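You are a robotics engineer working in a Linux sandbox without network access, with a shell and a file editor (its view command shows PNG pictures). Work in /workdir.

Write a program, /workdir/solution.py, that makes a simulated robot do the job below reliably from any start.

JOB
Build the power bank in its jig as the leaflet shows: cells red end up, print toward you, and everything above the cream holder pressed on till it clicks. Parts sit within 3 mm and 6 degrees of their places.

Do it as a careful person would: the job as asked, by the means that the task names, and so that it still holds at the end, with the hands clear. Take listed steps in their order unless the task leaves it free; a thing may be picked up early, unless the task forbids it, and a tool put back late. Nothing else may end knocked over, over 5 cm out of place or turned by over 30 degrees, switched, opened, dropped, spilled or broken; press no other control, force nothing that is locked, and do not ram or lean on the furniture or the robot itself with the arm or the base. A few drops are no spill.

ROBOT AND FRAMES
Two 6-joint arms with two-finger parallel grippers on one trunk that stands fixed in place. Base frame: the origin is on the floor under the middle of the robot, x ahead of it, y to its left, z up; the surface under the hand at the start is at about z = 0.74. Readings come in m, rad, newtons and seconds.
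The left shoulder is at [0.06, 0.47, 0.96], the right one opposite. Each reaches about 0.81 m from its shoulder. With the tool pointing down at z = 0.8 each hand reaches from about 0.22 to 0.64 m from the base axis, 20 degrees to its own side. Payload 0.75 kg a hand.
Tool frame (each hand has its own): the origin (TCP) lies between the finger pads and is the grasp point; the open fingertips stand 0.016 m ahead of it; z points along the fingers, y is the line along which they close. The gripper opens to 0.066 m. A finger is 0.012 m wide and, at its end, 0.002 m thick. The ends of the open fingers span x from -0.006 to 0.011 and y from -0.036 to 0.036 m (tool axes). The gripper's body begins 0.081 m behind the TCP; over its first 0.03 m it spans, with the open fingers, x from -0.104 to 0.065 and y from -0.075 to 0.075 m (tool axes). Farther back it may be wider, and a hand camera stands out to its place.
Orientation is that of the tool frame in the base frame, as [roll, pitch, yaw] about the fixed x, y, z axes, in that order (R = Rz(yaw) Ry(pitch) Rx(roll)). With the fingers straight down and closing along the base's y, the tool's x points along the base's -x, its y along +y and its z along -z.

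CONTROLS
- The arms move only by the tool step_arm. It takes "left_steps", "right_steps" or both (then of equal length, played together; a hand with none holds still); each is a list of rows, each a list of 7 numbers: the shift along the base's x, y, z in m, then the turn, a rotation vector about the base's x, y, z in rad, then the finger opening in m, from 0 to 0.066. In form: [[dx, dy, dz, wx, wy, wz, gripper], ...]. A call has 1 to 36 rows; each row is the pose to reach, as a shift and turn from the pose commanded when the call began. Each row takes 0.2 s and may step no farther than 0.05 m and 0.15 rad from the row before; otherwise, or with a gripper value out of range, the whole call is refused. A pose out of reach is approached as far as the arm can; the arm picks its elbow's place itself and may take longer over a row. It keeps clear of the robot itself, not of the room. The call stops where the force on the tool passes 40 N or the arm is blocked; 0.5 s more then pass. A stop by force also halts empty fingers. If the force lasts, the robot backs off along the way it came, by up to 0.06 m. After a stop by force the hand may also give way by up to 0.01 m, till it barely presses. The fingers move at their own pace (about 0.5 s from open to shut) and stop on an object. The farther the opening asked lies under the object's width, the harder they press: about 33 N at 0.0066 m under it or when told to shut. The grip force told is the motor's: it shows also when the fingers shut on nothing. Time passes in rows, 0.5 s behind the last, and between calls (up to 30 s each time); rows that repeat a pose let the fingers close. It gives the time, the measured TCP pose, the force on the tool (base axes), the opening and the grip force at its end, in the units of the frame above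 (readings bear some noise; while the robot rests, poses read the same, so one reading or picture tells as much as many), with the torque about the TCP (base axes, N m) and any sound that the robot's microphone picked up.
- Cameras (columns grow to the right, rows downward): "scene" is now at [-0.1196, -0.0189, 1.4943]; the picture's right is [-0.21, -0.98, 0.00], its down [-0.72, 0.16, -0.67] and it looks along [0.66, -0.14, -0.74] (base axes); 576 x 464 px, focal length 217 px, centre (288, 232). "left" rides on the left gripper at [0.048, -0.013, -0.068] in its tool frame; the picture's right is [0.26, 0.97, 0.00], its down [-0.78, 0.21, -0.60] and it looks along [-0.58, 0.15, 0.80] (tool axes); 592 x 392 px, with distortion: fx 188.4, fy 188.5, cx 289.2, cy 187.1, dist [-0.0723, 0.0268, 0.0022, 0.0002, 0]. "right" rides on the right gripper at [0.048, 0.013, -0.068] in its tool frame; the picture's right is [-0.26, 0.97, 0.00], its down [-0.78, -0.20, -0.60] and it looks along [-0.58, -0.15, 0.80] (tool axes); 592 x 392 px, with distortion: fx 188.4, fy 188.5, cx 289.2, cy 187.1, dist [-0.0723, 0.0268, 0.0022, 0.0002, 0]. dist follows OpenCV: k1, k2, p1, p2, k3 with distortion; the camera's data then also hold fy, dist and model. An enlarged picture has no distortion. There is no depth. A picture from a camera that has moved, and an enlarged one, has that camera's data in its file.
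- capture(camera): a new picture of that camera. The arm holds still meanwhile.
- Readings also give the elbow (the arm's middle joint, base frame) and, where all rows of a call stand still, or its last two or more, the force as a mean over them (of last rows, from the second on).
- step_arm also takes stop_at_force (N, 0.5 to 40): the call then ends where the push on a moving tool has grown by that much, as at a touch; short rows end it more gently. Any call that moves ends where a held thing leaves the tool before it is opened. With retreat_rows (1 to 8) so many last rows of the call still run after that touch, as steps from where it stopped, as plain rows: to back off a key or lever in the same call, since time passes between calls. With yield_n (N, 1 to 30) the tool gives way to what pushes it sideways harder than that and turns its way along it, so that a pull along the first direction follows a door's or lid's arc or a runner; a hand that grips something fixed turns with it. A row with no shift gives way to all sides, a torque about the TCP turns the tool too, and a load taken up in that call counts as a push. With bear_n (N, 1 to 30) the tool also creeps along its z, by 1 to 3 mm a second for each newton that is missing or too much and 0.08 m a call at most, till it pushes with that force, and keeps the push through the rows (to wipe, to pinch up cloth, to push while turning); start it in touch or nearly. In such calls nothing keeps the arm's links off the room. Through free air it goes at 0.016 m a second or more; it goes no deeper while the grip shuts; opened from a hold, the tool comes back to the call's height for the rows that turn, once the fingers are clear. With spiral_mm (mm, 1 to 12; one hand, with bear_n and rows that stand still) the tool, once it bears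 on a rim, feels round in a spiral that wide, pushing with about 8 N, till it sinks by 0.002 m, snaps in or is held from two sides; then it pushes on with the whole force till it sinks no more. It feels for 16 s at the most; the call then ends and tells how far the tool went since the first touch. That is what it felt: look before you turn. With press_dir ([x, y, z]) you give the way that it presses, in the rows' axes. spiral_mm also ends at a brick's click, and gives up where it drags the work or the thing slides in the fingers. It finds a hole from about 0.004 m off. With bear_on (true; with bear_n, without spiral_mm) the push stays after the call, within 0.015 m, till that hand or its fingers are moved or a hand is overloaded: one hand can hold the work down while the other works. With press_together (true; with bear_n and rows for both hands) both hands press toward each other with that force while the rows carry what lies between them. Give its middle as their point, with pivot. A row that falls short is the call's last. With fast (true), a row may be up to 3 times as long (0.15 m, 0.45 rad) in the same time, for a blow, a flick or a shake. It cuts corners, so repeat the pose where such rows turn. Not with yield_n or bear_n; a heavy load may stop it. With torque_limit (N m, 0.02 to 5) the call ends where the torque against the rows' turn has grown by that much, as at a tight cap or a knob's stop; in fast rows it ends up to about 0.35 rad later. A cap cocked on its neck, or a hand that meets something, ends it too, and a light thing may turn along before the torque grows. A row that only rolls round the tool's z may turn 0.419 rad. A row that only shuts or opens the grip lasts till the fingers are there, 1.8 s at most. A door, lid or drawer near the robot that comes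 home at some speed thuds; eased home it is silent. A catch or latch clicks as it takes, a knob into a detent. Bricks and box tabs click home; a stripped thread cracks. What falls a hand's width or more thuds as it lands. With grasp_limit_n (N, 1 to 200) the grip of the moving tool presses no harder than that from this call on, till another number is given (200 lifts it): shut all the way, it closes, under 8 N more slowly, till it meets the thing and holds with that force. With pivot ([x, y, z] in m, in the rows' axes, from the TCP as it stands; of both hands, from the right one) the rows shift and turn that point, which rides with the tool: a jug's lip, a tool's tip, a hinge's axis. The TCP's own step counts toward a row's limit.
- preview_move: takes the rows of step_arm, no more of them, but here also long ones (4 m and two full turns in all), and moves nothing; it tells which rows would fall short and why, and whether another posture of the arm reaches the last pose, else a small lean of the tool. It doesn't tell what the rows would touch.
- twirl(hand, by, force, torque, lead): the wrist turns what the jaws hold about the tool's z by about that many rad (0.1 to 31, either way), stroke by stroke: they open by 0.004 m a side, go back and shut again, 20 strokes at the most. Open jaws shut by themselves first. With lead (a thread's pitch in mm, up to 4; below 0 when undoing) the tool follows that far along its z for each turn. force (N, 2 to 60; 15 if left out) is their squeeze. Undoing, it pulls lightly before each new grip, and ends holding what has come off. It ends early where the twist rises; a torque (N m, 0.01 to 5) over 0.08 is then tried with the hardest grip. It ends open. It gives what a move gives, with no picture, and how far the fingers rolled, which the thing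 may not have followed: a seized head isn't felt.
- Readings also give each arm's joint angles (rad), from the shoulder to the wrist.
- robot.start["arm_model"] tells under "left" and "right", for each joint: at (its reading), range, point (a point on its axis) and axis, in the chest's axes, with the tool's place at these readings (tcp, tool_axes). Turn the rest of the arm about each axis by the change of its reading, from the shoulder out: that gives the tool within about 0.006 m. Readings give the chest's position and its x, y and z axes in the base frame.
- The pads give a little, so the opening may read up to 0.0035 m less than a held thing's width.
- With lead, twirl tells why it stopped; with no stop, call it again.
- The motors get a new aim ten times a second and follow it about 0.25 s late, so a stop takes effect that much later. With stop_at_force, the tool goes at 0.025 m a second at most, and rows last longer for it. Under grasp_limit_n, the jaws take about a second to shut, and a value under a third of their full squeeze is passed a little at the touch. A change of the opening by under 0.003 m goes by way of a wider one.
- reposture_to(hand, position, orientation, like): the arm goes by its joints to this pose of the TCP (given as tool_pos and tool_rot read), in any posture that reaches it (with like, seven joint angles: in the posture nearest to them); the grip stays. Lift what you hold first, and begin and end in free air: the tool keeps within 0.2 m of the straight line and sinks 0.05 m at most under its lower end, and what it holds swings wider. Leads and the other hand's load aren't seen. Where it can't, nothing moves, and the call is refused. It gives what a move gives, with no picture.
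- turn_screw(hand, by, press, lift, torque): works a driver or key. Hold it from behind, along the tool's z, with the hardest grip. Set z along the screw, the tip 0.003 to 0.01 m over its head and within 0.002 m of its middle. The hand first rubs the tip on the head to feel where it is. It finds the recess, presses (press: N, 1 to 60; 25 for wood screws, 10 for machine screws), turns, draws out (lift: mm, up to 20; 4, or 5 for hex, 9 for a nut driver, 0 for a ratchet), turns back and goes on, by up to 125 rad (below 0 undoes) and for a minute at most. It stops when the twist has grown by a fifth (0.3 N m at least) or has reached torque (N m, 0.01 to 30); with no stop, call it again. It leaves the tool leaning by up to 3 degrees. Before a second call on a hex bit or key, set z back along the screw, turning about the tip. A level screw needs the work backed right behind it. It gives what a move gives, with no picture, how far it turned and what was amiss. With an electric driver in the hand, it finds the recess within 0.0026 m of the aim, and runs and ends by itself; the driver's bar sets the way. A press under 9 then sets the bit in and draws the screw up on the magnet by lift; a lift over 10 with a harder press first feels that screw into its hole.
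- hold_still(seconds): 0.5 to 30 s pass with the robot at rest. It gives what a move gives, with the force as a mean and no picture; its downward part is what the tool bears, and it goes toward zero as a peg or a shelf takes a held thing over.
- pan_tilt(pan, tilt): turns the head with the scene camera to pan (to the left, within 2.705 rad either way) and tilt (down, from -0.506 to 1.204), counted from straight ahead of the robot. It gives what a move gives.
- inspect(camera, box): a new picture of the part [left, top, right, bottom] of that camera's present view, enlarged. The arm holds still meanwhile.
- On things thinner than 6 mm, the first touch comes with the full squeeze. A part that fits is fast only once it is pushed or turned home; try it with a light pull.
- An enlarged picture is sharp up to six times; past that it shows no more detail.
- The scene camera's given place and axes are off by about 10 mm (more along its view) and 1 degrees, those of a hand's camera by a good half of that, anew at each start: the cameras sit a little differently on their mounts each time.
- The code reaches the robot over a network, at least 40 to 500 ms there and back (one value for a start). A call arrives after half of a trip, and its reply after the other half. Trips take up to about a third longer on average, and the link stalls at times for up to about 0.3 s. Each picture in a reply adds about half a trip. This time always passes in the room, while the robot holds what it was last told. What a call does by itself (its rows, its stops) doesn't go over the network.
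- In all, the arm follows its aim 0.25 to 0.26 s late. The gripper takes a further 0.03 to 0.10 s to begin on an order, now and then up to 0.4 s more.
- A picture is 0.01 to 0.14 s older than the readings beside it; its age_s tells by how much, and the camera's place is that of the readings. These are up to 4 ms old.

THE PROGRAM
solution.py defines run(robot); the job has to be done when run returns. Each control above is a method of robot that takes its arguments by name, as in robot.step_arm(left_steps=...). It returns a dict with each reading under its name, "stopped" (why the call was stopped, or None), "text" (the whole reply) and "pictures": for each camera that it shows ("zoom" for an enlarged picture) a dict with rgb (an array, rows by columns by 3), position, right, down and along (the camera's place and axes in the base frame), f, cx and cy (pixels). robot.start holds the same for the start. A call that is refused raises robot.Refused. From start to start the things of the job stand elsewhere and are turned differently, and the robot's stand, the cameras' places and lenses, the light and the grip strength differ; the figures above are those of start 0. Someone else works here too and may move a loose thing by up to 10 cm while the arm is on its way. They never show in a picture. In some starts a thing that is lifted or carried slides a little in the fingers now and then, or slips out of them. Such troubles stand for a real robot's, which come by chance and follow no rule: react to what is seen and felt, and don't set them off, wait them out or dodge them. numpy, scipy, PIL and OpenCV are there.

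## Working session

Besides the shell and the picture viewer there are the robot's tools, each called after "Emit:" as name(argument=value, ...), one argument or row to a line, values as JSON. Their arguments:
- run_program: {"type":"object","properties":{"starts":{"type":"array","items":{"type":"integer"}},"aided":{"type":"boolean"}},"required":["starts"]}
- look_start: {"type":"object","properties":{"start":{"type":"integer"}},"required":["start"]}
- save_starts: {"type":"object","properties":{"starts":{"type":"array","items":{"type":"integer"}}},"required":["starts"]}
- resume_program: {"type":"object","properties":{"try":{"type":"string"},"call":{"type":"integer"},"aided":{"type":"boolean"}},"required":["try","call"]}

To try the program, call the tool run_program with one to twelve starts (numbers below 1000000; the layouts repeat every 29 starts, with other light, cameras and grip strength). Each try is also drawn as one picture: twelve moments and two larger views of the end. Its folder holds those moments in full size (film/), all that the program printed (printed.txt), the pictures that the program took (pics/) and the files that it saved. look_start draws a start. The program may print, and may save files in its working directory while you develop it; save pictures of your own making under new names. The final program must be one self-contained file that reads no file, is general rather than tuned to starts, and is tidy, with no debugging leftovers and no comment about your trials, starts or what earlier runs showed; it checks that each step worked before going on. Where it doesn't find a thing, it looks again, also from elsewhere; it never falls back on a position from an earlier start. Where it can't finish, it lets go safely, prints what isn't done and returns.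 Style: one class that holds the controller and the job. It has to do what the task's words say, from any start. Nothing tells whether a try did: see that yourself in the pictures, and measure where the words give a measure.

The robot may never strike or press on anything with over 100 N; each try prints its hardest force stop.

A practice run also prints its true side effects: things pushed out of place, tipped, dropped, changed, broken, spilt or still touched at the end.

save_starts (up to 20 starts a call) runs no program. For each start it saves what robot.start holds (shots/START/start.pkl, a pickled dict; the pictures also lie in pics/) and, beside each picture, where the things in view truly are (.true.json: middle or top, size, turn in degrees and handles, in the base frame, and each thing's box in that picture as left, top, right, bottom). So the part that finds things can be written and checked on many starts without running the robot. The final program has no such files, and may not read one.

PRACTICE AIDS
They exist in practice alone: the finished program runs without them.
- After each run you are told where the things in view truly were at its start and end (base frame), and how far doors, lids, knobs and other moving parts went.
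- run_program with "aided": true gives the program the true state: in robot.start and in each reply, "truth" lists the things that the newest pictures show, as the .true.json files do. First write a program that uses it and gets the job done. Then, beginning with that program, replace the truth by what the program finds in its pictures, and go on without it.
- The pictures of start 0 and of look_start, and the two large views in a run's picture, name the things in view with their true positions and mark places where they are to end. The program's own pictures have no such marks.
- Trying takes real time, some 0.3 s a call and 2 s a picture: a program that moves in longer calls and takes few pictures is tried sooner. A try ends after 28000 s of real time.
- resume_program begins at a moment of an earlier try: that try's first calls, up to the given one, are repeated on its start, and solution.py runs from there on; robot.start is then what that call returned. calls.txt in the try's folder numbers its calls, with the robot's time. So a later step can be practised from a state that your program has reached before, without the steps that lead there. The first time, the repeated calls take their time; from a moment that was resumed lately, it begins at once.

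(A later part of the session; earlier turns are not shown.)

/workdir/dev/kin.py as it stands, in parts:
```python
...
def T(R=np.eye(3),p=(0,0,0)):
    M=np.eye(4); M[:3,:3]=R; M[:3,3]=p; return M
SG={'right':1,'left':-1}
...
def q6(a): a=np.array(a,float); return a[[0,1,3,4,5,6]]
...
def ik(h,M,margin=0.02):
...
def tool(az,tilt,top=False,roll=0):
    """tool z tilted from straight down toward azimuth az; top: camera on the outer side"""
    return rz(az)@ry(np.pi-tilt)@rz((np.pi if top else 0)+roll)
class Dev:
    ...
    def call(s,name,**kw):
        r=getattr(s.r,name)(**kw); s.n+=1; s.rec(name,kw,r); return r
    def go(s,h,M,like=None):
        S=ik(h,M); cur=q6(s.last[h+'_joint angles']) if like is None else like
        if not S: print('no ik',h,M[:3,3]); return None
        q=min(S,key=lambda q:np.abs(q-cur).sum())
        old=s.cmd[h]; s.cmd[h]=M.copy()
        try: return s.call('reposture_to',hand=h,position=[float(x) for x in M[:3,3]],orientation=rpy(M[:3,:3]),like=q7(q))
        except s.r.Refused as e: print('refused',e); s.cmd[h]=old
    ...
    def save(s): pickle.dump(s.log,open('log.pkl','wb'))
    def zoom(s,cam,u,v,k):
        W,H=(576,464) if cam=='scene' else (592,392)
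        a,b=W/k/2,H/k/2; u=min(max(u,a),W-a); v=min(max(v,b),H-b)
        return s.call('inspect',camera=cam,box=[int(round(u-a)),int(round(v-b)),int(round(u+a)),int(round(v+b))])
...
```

Emit:
run_program(
  starts=[0],
)

```text
start 0: the program ran to its end; ended at 22 s after 19 calls; force stops 0; side effects: none; picture: runs/006_start0/film.png
truly, at the start (base frame, m): teal battery cell middle [0.448, 0.295, 0.78], turned 90.0 degrees; teal battery cell middle [0.448, 0.243, 0.78], turned 130.0 degrees; teal battery cell middle [0.448, 0.191, 0.78], turned 170.0 degrees; teal battery cell middle [0.374, 0.163, 0.772], turned 9.0 degrees; teal battery cell middle [0.546, 0.315, 0.78], turned -15.0 degrees; teal battery cell middle [0.513, 0.243, 0.78], turned -70.0 degrees; teal battery cell middle [0.513, 0.191, 0.78], turned -30.0 degrees; teal battery cell middle [0.513, 0.139, 0.78], turned 10.0 degrees; cream cell holder middle [0.653, 0.305, 0.762], turned 123.0 degrees; red contact rail middle [0.599, 0.088, 0.76], turned -146.0 degrees; red contact rail middle [0.41, 0.046, 0.754], turned 97.0 degrees; green charge board middle [0.5, 0.022, 0.76], turned -90.0 degrees; white charge display middle [0.501, -0.138, 0.756], turned 88.0 degrees; grey case shell middle [0.594, -0.244, 0.792], turned 44.0 degrees; black case lid middle [0.376, -0.318, 0.755], turned 83.0 degrees; orange button cap middle [0.453, -0.2, 0.755], turned -141.0 degrees
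truly, at the end (base frame, m): teal battery cell middle [0.448, 0.295, 0.78], turned 90.0 degrees; teal battery cell middle [0.448, 0.243, 0.78], turned 130.0 degrees; teal battery cell middle [0.448, 0.191, 0.78], turned 170.0 degrees; teal battery cell middle [0.374, 0.163, 0.772], turned 9.0 degrees; teal battery cell middle [0.546, 0.315, 0.78], turned -15.0 degrees; teal battery cell middle [0.513, 0.243, 0.78], turned -70.0 degrees; teal battery cell middle [0.513, 0.191, 0.78], turned -30.0 degrees; teal battery cell middle [0.513, 0.139, 0.78], turned 10.0 degrees; cream cell holder middle [0.653, 0.305, 0.762], turned 123.0 degrees; red contact rail middle [0.599, 0.088, 0.76], turned -146.0 degrees; red contact rail middle [0.41, 0.046, 0.754], turned 97.0 degrees; green charge board middle [0.5, 0.022, 0.76], turned -90.0 degrees; white charge display middle [0.501, -0.138, 0.756], turned 88.0 degrees; grey case shell middle [0.594, -0.244, 0.792], turned 44.0 degrees; black case lid middle [0.376, -0.318, 0.755], turned 83.0 degrees; orange button cap middle [0.453, -0.2, 0.755], turned -141.0 degrees
force: 0.1; left_joint angles: [-0.18, -0.258, 0.0, 1.733, 0.0, 1.689, -0.18]; left_elbow: [0.0402, 0.47, 1.2646]; right_tool_pos: [0.3518, 0.0338, 1.1303]; right_tool_rot: [-1.606, 0.621, -0.018]; right_force: [4.8, 4.5, -1.2]; right_mean force: [4.4, 4.91, -0.2]; right_torque: [-0.11, 0.0, -0.08]; right_gripper_width: 0.0659; right_grip_force: 0.0; right_joint angles: [0.805, 0.272, 0.0, 1.627, 1.857, 0.81, -2.951]; right_elbow: [0.1568, -0.3701, 1.2337]; right joints allow a turn about the tool's z of: [5.934, 0.0]; chest position: [0.0001, 0.0001, 0.96]; chest axes: [[1.0, 0.0, 0.0], [0.0, 1.0, 0.0], [0.0, 0.0, 1.0]]; head pan, tilt: [0.0, 0.6] 15.501734733581543
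time_s: 17.8; left_tool_pos: [0.3308, 0.5194, 1.0943]; left_tool_rot: [-3.138, -0.021, -3.141]; left_force: [2.8, -0.8, 0.7]; left_mean force: [3.32, -0.32, 1.18]; left_torque: [-0.02, 0.02, 0.04]; left_gripper_width: 0.066; left_grip_force: 0.1; left_joint angles: [-0.18, -0.258, 0.0, 1.733, 0.0, 1.689, -0.18]; left_elbow: [0.0402, 0.47, 1.2646]; right_tool_pos: [0.3511, 0.0333, 1.1308]; right_tool_rot: [1.608, -0.616, 3.126]; right_force: [1.0, 2.0, -1.6]; right_mean force: [2.23, 3.45, -1.45]; right_torque: [0.02, -0.06, -0.14]; right_gripper_width: 0.0204; right_grip_force: 0.0; right_joint angles: [0.805, 0.271, 0.0, 1.628, 1.854, 0.813, 0.187]; right_elbow: [0.1538, -0.3711, 1.2315]; right joints allow a turn about the tool's z of: [2.793, -3.142]; chest position: [0.0001, 0.0001, 0.96]; chest axes: [[1.0, 0.0, 0.0], [0.0, 1.0, 0.0], [0.0, 0.0, 1.0]]; head pan, tilt: [0.0, 0.6] 21.337140560150146
time_s: 21.5; left_tool_pos: [0.3306, 0.5194, 1.0943]; left_tool_rot: [-3.138, -0.021, -3.141]; left_force: [2.8, -0.2, 0.9]; left_mean force: [2.95, -0.05, 1.1]; left_torque: [-0.02, 0.05, 0.1]; left_gripper_width: 0.066; left_grip_force: 0.1; left_joint angles: [-0.18, -0.26, 0.0, 1.733, 0.0, 1.688, -0.18]; left_elbow: [0.0402, 0.47, 1.2646]; right_tool_pos: [0.351, 0.0332, 1.1302]; right_tool_rot: [1.635, 1.042, -3.081]; right_force: [0.7, 1.5, -2.7]; right_mean force: [1.07, 1.54, -2.08]; right_torque: [0.07, 0.03, -0.03]; right_gripper_width: 0.0; right_grip_force: 24.5; right_joint angles: [0.805, 0.269, 0.0, 1.628, 1.848, 0.81, -1.468]; right_elbow: [0.1538, -0.3711, 1.2315]; right joints allow a turn about the tool's z of: [4.538, -1.571]; chest position: [0.0001, 0.0001, 0.96]; chest axes: [[1.0, 0.0, 0.0], [0.0, 1.0, 0.0], [0.0, 0.0, 1.0]]; head pan, tilt: [0.0,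 0.6] 26.64268159866333
```

```bash
cd /workdir; head -9 runs/006_start0/printed.txt | cut -c1-200; ls runs/006_start0 runs/006_start0/pics | tr '\n' ' '; python3 -c "
import cv2,numpy as np,glob
I=[cv2.imread(f) for f in sorted(glob.glob('runs/006_start0/pics/*_zoom.png'))]
I=[(255*(i/255.)**0.55).astype(np.uint8) for i in I]
cv2.imwrite('pics/a.png',np.vstack([np.hstack(I[0:2]),np.hstack(I[2:4])]))
"
```

```text
right [[-6.33178797e-06 -1.28897098e-03  1.43819752e-03  3.39868190e-04]
 [-1.32101316e-03  2.20639451e-06  5.69798413e-04  3.19443320e-04]
 [-1.41789813e-03  5.74088602e-04 -2.51046708e-05  6.60677082e-04]
 [ 0.00000000e+00  0.00000000e+00  0.00000000e+00  0.00000000e+00]]
left [[ 1.61606397e-06  7.61983360e-05 -1.05353480e-04  3.87911548e-04]
 [ 8.33188601e-05  7.23705213e-06 -5.98659179e-04 -3.12061549e-04]
 [ 1.05303567e-04 -5.99960384e-04 -5.89545856e-06  1.02371261e-04]
 [ 0.00000000e+00  0.00000000e+00  0.00000000e+00  0.00000000e+00]]
time_s: 7.1; left_tool_pos: [0.3313, 0.5187, 1.0945]; left_tool_rot: [-3.138, -0.021, -3.141]; left_force: [5.3, -0.5, 3.1]; left_mean force: [5.08, 0.06, 2.41]; left_torque: [-0.01, 0.03, 0.09]; left
runs/006_start0: calls.txt film film.png log.pkl pics printed.txt solution.py  runs/006_start0/pics: 000_left.json 000_left.png 000_right.json 000_right.png 000_scene.json 000_scene.png 003_scene.json 003_scene.png 006_zoom.json 006_zoom.png 007_right.json 007_right.png 011_zoom.json 011_zoom.png 012_right.json 012_right.png 016_zoom.json 016_zoom.png 017_right.json 017_right.png 020_zoom.json 020_zoom.png 021_right.json 021_right.png 
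```

View /workdir/pics/a.png

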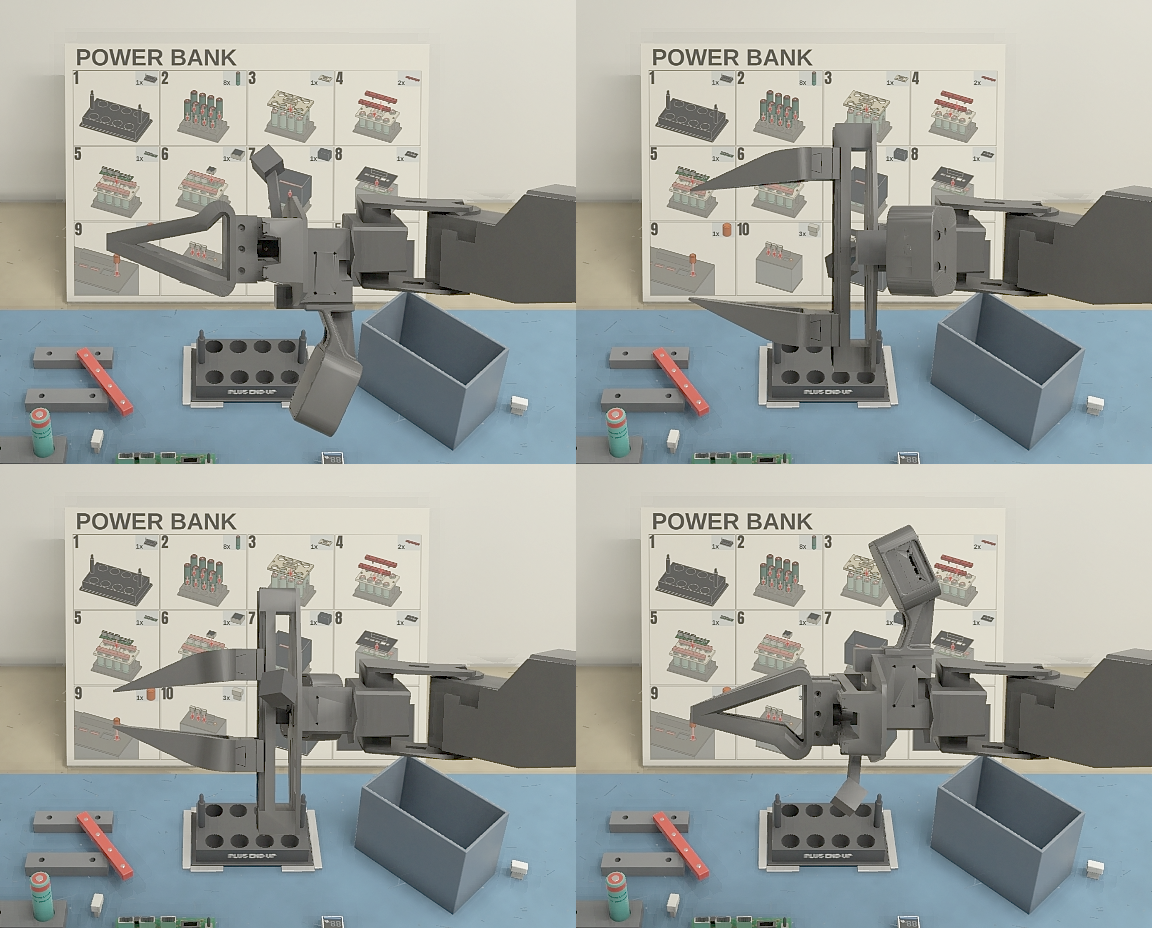

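```bash
cd /workdir/dev; cat >> kin.py <<'EOF'
def cam_in_tool(h):
    s=SG[h]; r=np.array([-0.26*s,0.97,0]); a=np.array([-0.58,-0.15*s,0.80]); a/=np.linalg.norm(a); r-=a*(a@r); r/=np.linalg.norm(r)
    return T(np.column_stack([r,np.cross(a,r),a]),[0.048,0.013*s,-0.068])
HP=np.array([[x,y,0.016] for x in(-.006,.011) for y in(-.036,.036)]+[[x,y,-.081] for x in(-.03,.035) for y in(-.075,.075)]+[[-.104,y,z] for y in(-.025,.025) for z in(-.087,-.125)]+[[.065,0,-.075]]+[[x,y,-.2] for x in(-.04,.04) for y in(-.04,.04)])
def view(D,h,X,az,zen,dist,k,zmin=0.845,wide=True,n=6000):
    """camera at dist from X, at zenith angle zen, in azimuth az (deg)"""
    az,zen=np.radians(az),np.radians(zen); X=np.array(X,float)
    C=X+dist*np.array([np.cos(az)*np.sin(zen),np.sin(az)*np.sin(zen),np.cos(zen)]); K=cam_in_tool(h); best=None
    cur=q6(D.last[h+'_joint angles']); d=(X-C)/dist; rng=np.random.default_rng(0)
    for i in range(n):
        u,v=rng.uniform(-.7,.7),rng.uniform(-.65,-.3); c=np.array([u,v,1]); c/=np.linalg.norm(c)
        ax=np.cross(c,d); R=Rot.from_rotvec(d*rng.uniform(-np.pi,np.pi)).as_matrix()@Rot.from_rotvec(ax/np.linalg.norm(ax)*np.arccos(c@d)).as_matrix()
        M=T(R,C)@np.linalg.inv(K)
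        if (HP@M[2,:3]+M[2,3]).min()<zmin or (HP@M[0,:3]+M[0,3]).max()>0.74: continue
        for q in ik(h,M,0.15):
            if q[2]<0.4: continue
            s=abs(u)*2+0.3*np.abs(q-cur).sum()+abs(v+.45)
            if best is None or s<best[0]: best=(s,M,u,v,q)
    if best is None: print('no view',X,az,zen); return
    if D.go(h,best[1],best[4]) is None: return
    D.call('hold_still',seconds=0.5)
    if wide: D.call('capture',camera=h)
    u,v=best[2:4]; r2=u*u+v*v; g=1-.0723*r2+.0268*r2*r2
    if k: D.zoom(h,289+188*u*g,187+188*v*g,k)
    print('view',D.n,h,X,round(np.degrees(az)),round(np.degrees(zen)))
EOF
cat > e2.py <<'EOF'
def run(robot):
    import os,socket,time
    print(os.cpu_count(),socket.gethostname(),os.getcwd())
    D=Dev(robot)
    D.go('left',T(tool(0,0),(0.33,0.52,1.1)))
    J=(0.615,-0.065,0.775)
    for X,az,zen,dist,k in [(J,200,15,.2,2.4),(J,180,45,.22,2.6),(J,260,45,.22,2.4),((.5,.022,.76),200,8,.17,2.8),((.5,.022,.76),180,50,.19,3),((.501,-.138,.756),200,5,.16,6),((.501,-.138,.756),200,55,.2,6),
        ((.453,-.2,.755),180,5,.16,4),((.453,-.2,.755),180,55,.2,5),((.41,.046,.754),180,5,.17,2.8),((.41,.046,.754),180,55,.2,3),((.376,-.318,.755),180,5,.18,2.1),((.376,-.318,.755),0,50,.2,2.4),((.376,-.318,.755),90,55,.2,2.6),
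        ((.594,-.244,.8),180,5,.21,1.8),((.594,-.244,.8),135,50,.22,1.8),((.575,-.335,.757),180,5,.2,6),((.575,-.335,.757),225,55,.22,6)]:
        view(D,'right',X,az,zen,dist,k)
    D.go('right',T(tool(0,0),(0.33,-0.52,1.1)))
    for X,az,zen,dist,k in [((.653,.305,.762),180,8,.18,2.3),((.653,.305,.762),150,55,.2,2.6),((.599,.088,.76),150,10,.17,2.4),((.599,.088,.76),125,55,.2,3),((.374,.163,.775),180,5,.17,5),((.374,.163,.775),180,58,.2,3.5),
        ((.48,.22,.76),180,5,.25,1.6),((.535,.07,.757),180,50,.2,6),((.75,-.05,.87),170,60,.3,1.6)]:
        view(D,'left',X,az,zen,dist,k)
    D.save()
EOF
cat kin.py e2.py > ../solution.py
```

```text
(no output)
```

Emit:
run_program(
  starts=[0],
)

```text
start 0: the program ran to its end; ended at 90 s after 90 calls; force stops 0; side effects: none; picture: runs/007_start0/film.png
truly, at the start (base frame, m): teal battery cell middle [0.448, 0.295, 0.78], turned 90.0 degrees; teal battery cell middle [0.448, 0.243, 0.78], turned 130.0 degrees; teal battery cell middle [0.448, 0.191, 0.78], turned 170.0 degrees; teal battery cell middle [0.374, 0.163, 0.772], turned 9.0 degrees; teal battery cell middle [0.546, 0.315, 0.78], turned -15.0 degrees; teal battery cell middle [0.513, 0.243, 0.78], turned -70.0 degrees; teal battery cell middle [0.513, 0.191, 0.78], turned -30.0 degrees; teal battery cell middle [0.513, 0.139, 0.78], turned 10.0 degrees; cream cell holder middle [0.653, 0.305, 0.762], turned 123.0 degrees; red contact rail middle [0.599, 0.088, 0.76], turned -146.0 degrees; red contact rail middle [0.41, 0.046, 0.754], turned 97.0 degrees; green charge board middle [0.5, 0.022, 0.76], turned -90.0 degrees; white charge display middle [0.501, -0.138, 0.756], turned 88.0 degrees; grey case shell middle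 [0.594, -0.244, 0.792], turned 44.0 degrees; black case lid middle [0.376, -0.318, 0.755], turned 83.0 degrees; orange button cap middle [0.453, -0.2, 0.755], turned -141.0 degrees
truly, at the end (base frame, m): teal battery cell middle [0.448, 0.295, 0.78], turned 90.0 degrees; teal battery cell middle [0.448, 0.243, 0.78], turned 130.0 degrees; teal battery cell middle [0.448, 0.191, 0.78], turned 170.0 degrees; teal battery cell middle [0.374, 0.163, 0.772], turned 9.0 degrees; teal battery cell middle [0.546, 0.315, 0.78], turned -15.0 degrees; teal battery cell middle [0.513, 0.243, 0.78], turned -70.0 degrees; teal battery cell middle [0.513, 0.191, 0.78], turned -30.0 degrees; teal battery cell middle [0.513, 0.139, 0.78], turned 10.0 degrees; cream cell holder middle [0.653, 0.305, 0.762], turned 123.0 degrees; red contact rail middle [0.599, 0.088, 0.76], turned -146.0 degrees; red contact rail middle [0.41, 0.046, 0.754], turned 97.0 degrees; green charge board middle [0.5, 0.022, 0.76], turned -90.0 degrees; white charge display middle [0.501, -0.138, 0.756], turned 88.0 degrees; grey case shell middle [0.594, -0.244, 0.792], turned 44.0 degrees; black case lid middle [0.376, -0.318, 0.755], turned 83.0 degrees; orange button cap middle [0.453, -0.2, 0.755], turned -141.0 degrees
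2 vm /workdir/runs/007_start0
view 5 right [ 0.615 -0.065  0.775] 200 15
view 9 right [ 0.615 -0.065  0.775] 180 45
view 13 right [ 0.615 -0.065  0.775] 260 45
no view [0.5   0.022 0.76 ] 3.490658503988659 0.13962634015954636
view 17 right [0.5   0.022 0.76 ] 180 50
no view [ 0.501 -0.138  0.756] 3.490658503988659 0.08726646259971647
view 21 right [ 0.501 -0.138  0.756] 200 55
no view [ 0.453 -0.2    0.755] 3.141592653589793 0.08726646259971647
view 25 right [ 0.453 -0.2    0.755] 180 55
no view [0.41  0.046 0.754] 3.141592653589793 0.08726646259971647
view 29 right [0.41  0.046 0.754] 180 55
view 33 right [ 0.376 -0.318  0.755] 180 5
view 37 right [ 0.376 -0.318  0.755] 0 50
view 41 right [ 0.376 -0.318  0.755] 90 55
view 45 right [ 0.594 -0.244  0.8  ] 180 5
view 49 right [ 0.594 -0.244  0.8  ] 135 50
view 53 right [ 0.575 -0.335  0.757] 180 5
view 57 right [ 0.575 -0.335  0.757] 225 55
view 62 left [0.653 0.305 0.762] 180 8
view 66 left [0.653 0.305 0.762] 150 55
no view [0.599 0.088 0.76 ] 2.6179938779914944 0.17453292519943295
view 70 left [0.599 0.088 0.76 ] 125 55
view 74 left [0.374 0.163 0.775] 180 5
view 78 left [0.374 0.163 0.775] 180 58
view 82 left [0.48 0.22 0.76] 180 5
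view 86 left [0.535 0.07  0.757] 180 50
view 90 left [ 0.75 -0.05  0.87] 170 60
```

```bash
cd /workdir; cat > dev/tile.py <<'EOF'
import cv2,numpy as np,sys,glob
def tile(I,cols,out,g=1.0):
    h=max(i.shape[0] for i in I); w=max(i.shape[1] for i in I)
    I=[cv2.copyMakeBorder(i,0,h-i.shape[0],0,w-i.shape[1],0) for i in I]
    while len(I)%cols: I.append(np.zeros_like(I[0]))
    M=np.vstack([np.hstack(I[k:k+cols]) for k in range(0,len(I),cols)])
    cv2.imwrite(out,(255*(M/255.)**g).astype(np.uint8))
if __name__=='__main__':
    run,cols,g,rot=sys.argv[1],int(sys.argv[2]),float(sys.argv[3]),int(sys.argv[4]); I=[]
    for n in sys.argv[5:]:
        f=glob.glob('/workdir/runs/%s/pics/%03d_*.png'%(run,int(n)))[0]; i=cv2.imread(f)
        if rot: i=i[::-1,::-1].copy()
        cv2.putText(i,n,(4,16),0,.55,(0,255,255),1); I.append(i)
    tile(I,cols,'/workdir/pics/a.png',g)
EOF
ls runs/007_start0/pics/*zoom.png | xargs -n1 basename | cut -c1-3 | tr '\n' ' '; python3 dev/tile.py 007_start0 3 0.7 1 $(ls runs/007_start0/pics/*zoom.png | xargs -n1 basename | cut -c1-3 | head -9)
```

```text
005 010 015 019 024 028 033 037 042 047 051 056 060 065 071 076 080 085 089 094 098 103 
```

View /workdir/pics/a.png

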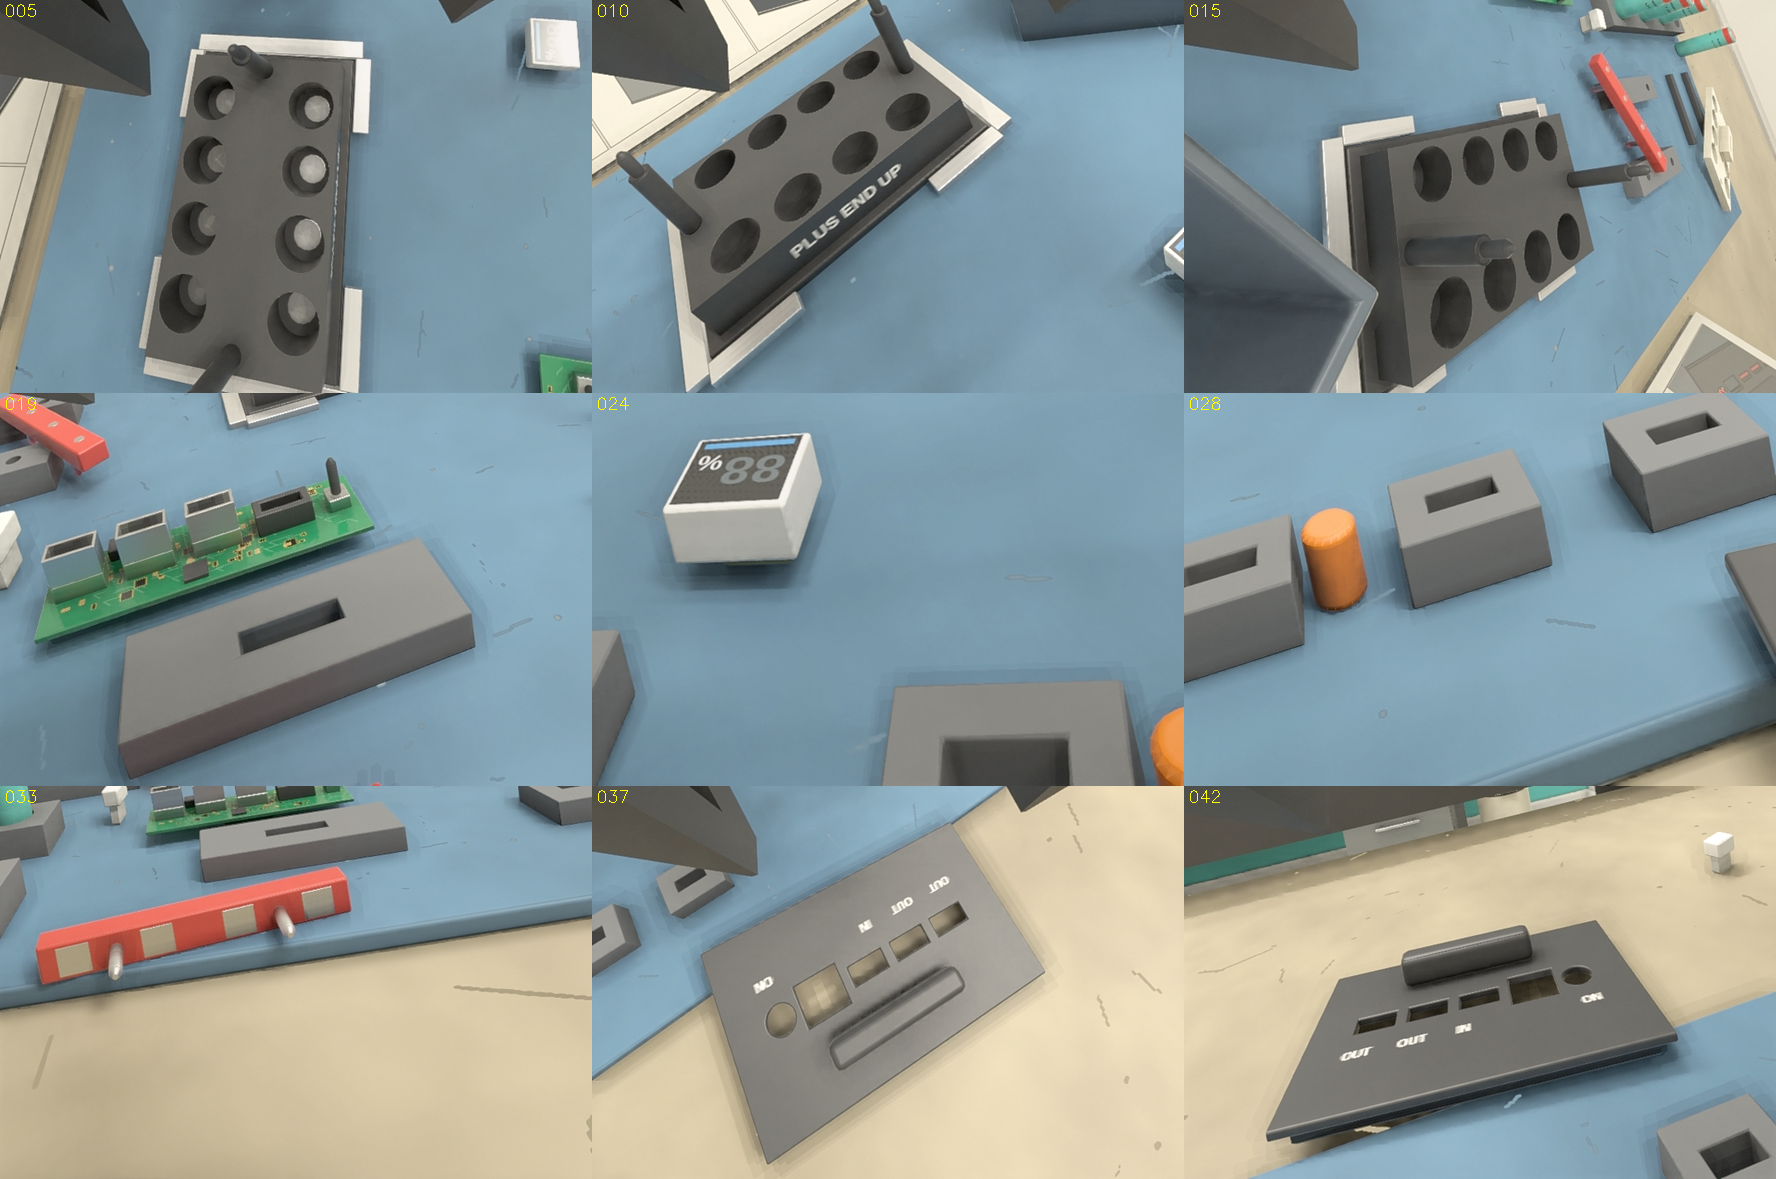

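```bash
cd /workdir; python3 dev/tile.py 007_start0 3 0.8 1 47 51 56 65 71 76 80 85 89 94 98 103
```

```text
(no output)
```

View /workdir/pics/a.png

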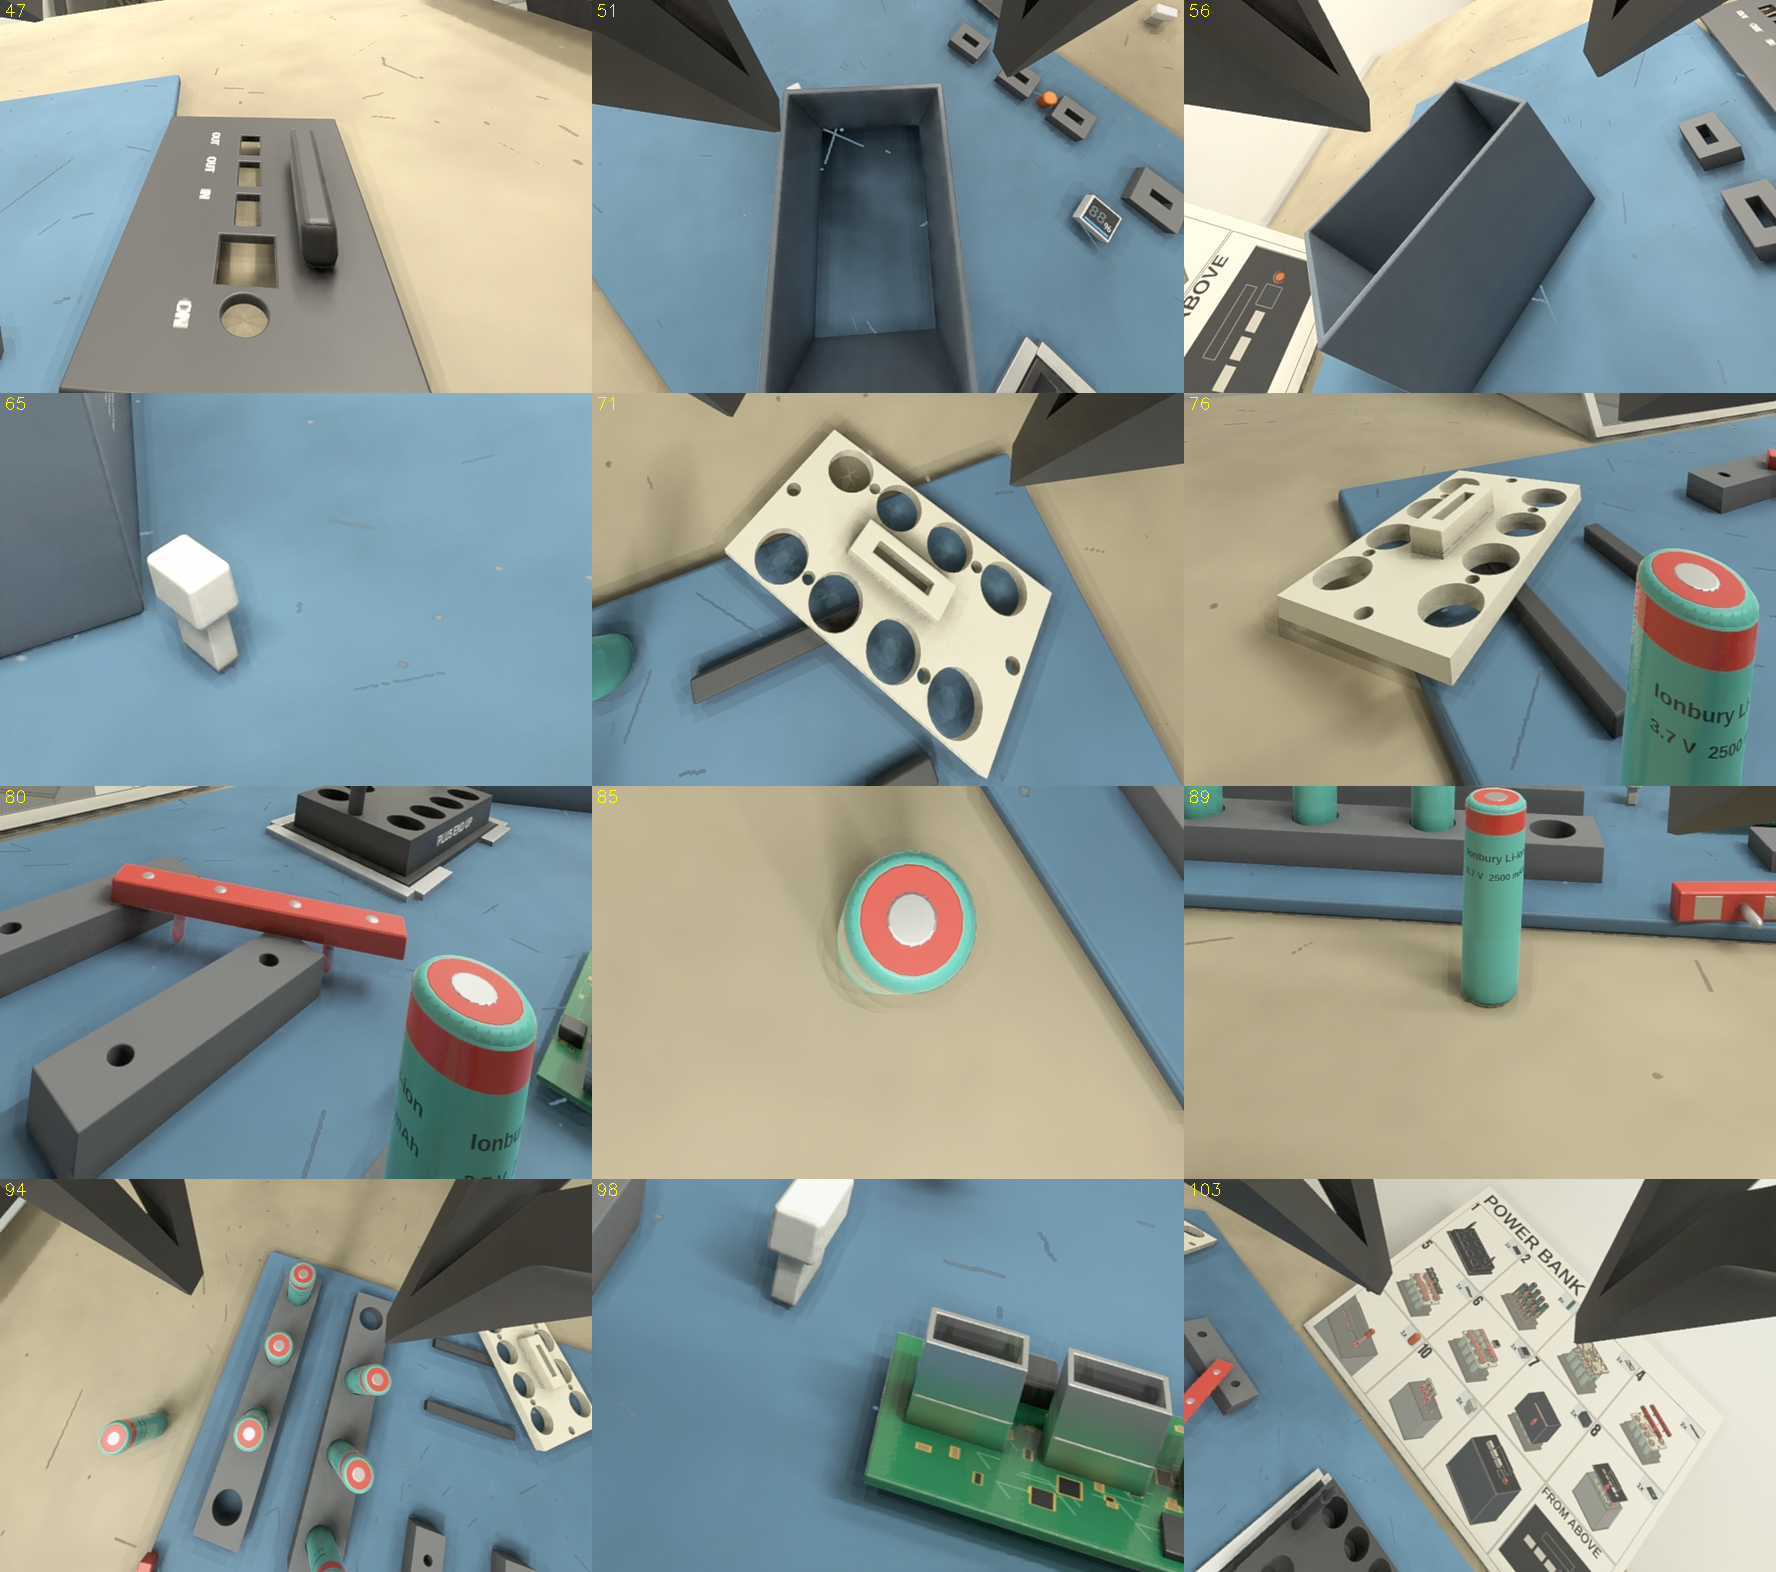

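```bash
cd /workdir/dev; cat > t2.py <<'EOF'
import json,numpy as np
from scipy.optimize import least_squares
from scipy.spatial.transform import Rotation as Rot
C={n:json.load(open('../runs/003_start0/pics/%03d_zoom.json'%n)) for n in (9,10,11)}
obs=[(9,304,165,(.546,.315,.813)),(9,390,199,(.513,.243,.813)),(9,459,199,(.513,.191,.813)),(9,528,199,(.513,.139,.813)),(9,296,267,(.448,.295,.813)),(9,370,267,(.448,.243,.813)),(9,444,267,(.448,.191,.813)),(9,466,363,(.374,.163,.805)),(10,435,717-464,(.501,-.138,.763)),(10,526,770-464,(.453,-.2,.762))]
def ray(n,u,v,x):
    c=C[n]; d=np.array(c['along'])+np.array(c['right'])*(u-c['cx'])/c['f']+np.array(c['down'])*(v-c['cy'])/c['f']
    return np.array(c['position'])+x[:3],Rot.from_rotvec(x[3:]).apply(d)
def hit(n,u,v,z,x):
    p,d=ray(n,u,v,x); return p+d*(z-p[2])/d[2]
r=least_squares(lambda x:np.r_[np.concatenate([(hit(n,u,v,X[2],x)-X)[:2]/.0007 for n,u,v,X in obs]),x[:3]/.01,x[3:]/.02],np.zeros(6)); x=r.x; print(x,r.fun.round(1))
def show(name,n,pts,z,ox,oy):
    P=np.array([hit(n,u-ox,v-oy,z,x) for u,v in pts]); print(name,(P[:,:2]*1000).round(0).tolist(),'c',(P.mean(0)*1000).round(1))
show('rackfar',9,[(881,226),(1141,226),(1138,256),(878,256)],.764,576,0)
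show('racknear',9,[(855,295),(1131,294),(1127,325),(852,326)],.764,576,0)
show('matL',9,[(925,70),(822,371)],.748,576,0); show('matR',11,[(883,536),(1017,835)],.748,576,464)
show('bars',9,[(1007,131),(993,192),(941,150),(928,192)],.754,576,0)
show('railn',10,[(60,580),(159,580),(158,596),(58,596)],.762,0,464);show('railn',10,[(51,632),(152,632),(151,648),(49,648)],.762,0,464)
show('boardn',10,[(194,750),(301,750),(301,772),(193,772)],.76,0,464);show('dispn',10,[(380,750),(423,750),(425,772),(381,772)],.76,0,464)
show('plugn',10,[(479,762),(516,762),(519,781),(481,781)],.76,0,464);show('plugn',11,[(714,762),(752,762),(756,781),(718,781)],.76,576,464)
show('holes',10,[(286,580),(317,580),(348,580),(378,580),(286,618),(318,618),(350,618),(382,618)],.772,0,464)
show('fence',10,[(248,580),(247,652),(423,652),(414,580),(257,654),(298,654),(372,654),(413,654)],.753,0,464)
show('leaflet',10,[(100,525),(556,525)],.74,0,464)
EOF
python3 t2.py; cat ../runs/007_start0/pics/005_zoom.json;echo; python3 -c "
import pickle
L=pickle.load(open('../runs/007_start0/log.pkl','rb'))
for e in L[1:7]: print(e['n'],e['call'],e['kw'],list(e['pics']),e['text'][:60].replace('\n',';'),[k for k in e if 'tool_pos' in k])
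"; head -12 ../runs/007_start0/calls.txt; ls ../runs/007_start0/pics | grep png | head -12
```

```text
[-0.00859995 -0.01421871  0.00748392 -0.00152013 -0.00987334 -0.00338876] [ 1.3  0.6 -1.2 -1.1 -1.3 -0.3 -1.3  0.6  0.5  0.   0.4 -0.3  0.3 -0.6
  0.3  1.4  1.1  0.  -0.2 -0.2 -0.9 -1.4  0.7 -0.1 -0.5 -0.2]
rackfar [[528.0, 320.0], [528.0, 118.0], [498.0, 117.0], [499.0, 315.0]] c [513.3 217.5 764. ]
racknear [[462.0, 322.0], [463.0, 118.0], [435.0, 118.0], [434.0, 317.0]] c [448.4 218.8 764. ]
matL [[727.0, 336.0], [407.0, 334.0]] c [567.3 335.3 748. ]
matR [[724.0, -465.0], [406.0, -463.0]] c [ 565.1 -464.   748. ]
bars [[643.0, 245.0], [573.0, 243.0], [620.0, 296.0], [573.0, 296.0]] c [602.2 270.3 754. ]
railn [[653.0, 169.0], [653.0, 84.0], [633.0, 83.0], [633.0, 168.0]] c [643.1 125.9 762. ]
railn [[592.0, 168.0], [592.0, 85.0], [574.0, 85.0], [574.0, 167.0]] c [583.  126.4 762. ]
boardn [[473.0, 45.0], [473.0, -35.0], [453.0, -35.0], [453.0, 45.0]] c [462.9   5.1 760. ]
dispn [[473.0, -94.0], [473.0, -126.0], [453.0, -126.0], [453.0, -94.0]] c [ 462.8 -110.   760. ]
plugn [[462.0, -167.0], [462.0, -194.0], [445.0, -194.0], [445.0, -166.0]] c [ 453.1 -180.4  760. ]
plugn [[462.0, -256.0], [462.0, -284.0], [444.0, -283.0], [444.0, -255.0]] c [ 453.  -269.6  760. ]
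holes [[642.0, -25.0], [642.0, -51.0], [642.0, -78.0], [642.0, -103.0], [598.0, -25.0], [598.0, -51.0], [598.0, -77.0], [598.0, -103.0]] c [620.1 -64.2 772. ]
fence [[662.0, 8.0], [578.0, 7.0], [578.0, -137.0], [662.0, -137.0], [576.0, -1.0], [576.0, -34.0], [576.0, -95.0], [576.0, -128.0]] c [597.7 -64.6 753. ]
leaflet [[748.0, 147.0], [748.0, -277.0]] c [748.1 -65.2 740. ]
{"position": [0.5653, -0.0866, 0.955], "right": [0.97, 0.1071, 0.2182], "down": [0.0219, -0.9326, 0.3602], "along": [0.242, -0.3447, -0.907], "f": 427.6, "cx": 290.6, "cy": 399.4, "age_s": 0.023}
1 reposture_to {'hand': 'left', 'position': [0.33, 0.52, 1.1], 'orientation': [3.141592653589793, 2.220446049250313e-16, 3.141592653589793], 'like': [-0.18311081726248427, -0.27395905371353624, 0.0, 1.7289799121966285, 2.2449793031457614e-17, 1.6865717951067007, -0.18311081726248424]} [] time_s: 1.6;left_tool_pos: [0.3321, 0.5188, 1.0947];left_too ['left_tool_pos', 'right_tool_pos']
2 reposture_to {'hand': 'right', 'position': [0.5877622808283738, -0.10969617559116479, 0.8913067510171034], 'orientation': [2.8342359601354494, -0.19899243613898765, 2.001445451419776], 'like': [0.5520001186983065, 0.9146312177180375, 0.0, 0.71484078357496, 0.1631391609653148, 1.1838537929262118, 1.6864537055914426]} [] time_s: 3.5;left_tool_pos: [0.3317, 0.5188, 1.0947];left_too ['left_tool_pos', 'right_tool_pos']
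3 hold_still {'seconds': 0.5} [] time_s: 4.5;left_tool_pos: [0.3316, 0.5189, 1.0947];left_too ['left_tool_pos', 'right_tool_pos']
4 capture {'camera': 'right'} ['right'] taken []
5 inspect {'camera': 'right', 'box': [168, 21, 415, 184]} ['zoom'] 2.27 times; it has an f, cx and cy of its own []
6 reposture_to {'hand': 'right', 'position': [0.5327814598426952, -0.08561450213874752, 0.8946112963627365], 'orientation': [2.8107429577482774, 0.5156852609598173, 2.738681963664318], 'like': [0.7847913110197717, 0.6510319456808915, 0.0, 1.2714983789409833, -0.47266105741053493, 0.7525052903378474, 1.3714043590555323]} [] time_s: 6.5;left_tool_pos: [0.3314, 0.5189, 1.0946];left_too ['left_tool_pos', 'right_tool_pos']
1 1.6 s reposture_to
2 3.5 s reposture_to
3 4.5 s hold_still
4 4.5 s capture
5 4.6 s inspect
6 6.5 s reposture_to
7 7.6 s hold_still
8 7.6 s capture
9 7.7 s inspect
10 10.6 s reposture_to
11 11.6 s hold_still
12 11.7 s capture
000_left.png
000_right.png
000_scene.png
004_right.png
005_zoom.png
009_right.png
010_zoom.png
014_right.png
015_zoom.png
018_right.png
019_zoom.png
023_right.png
```

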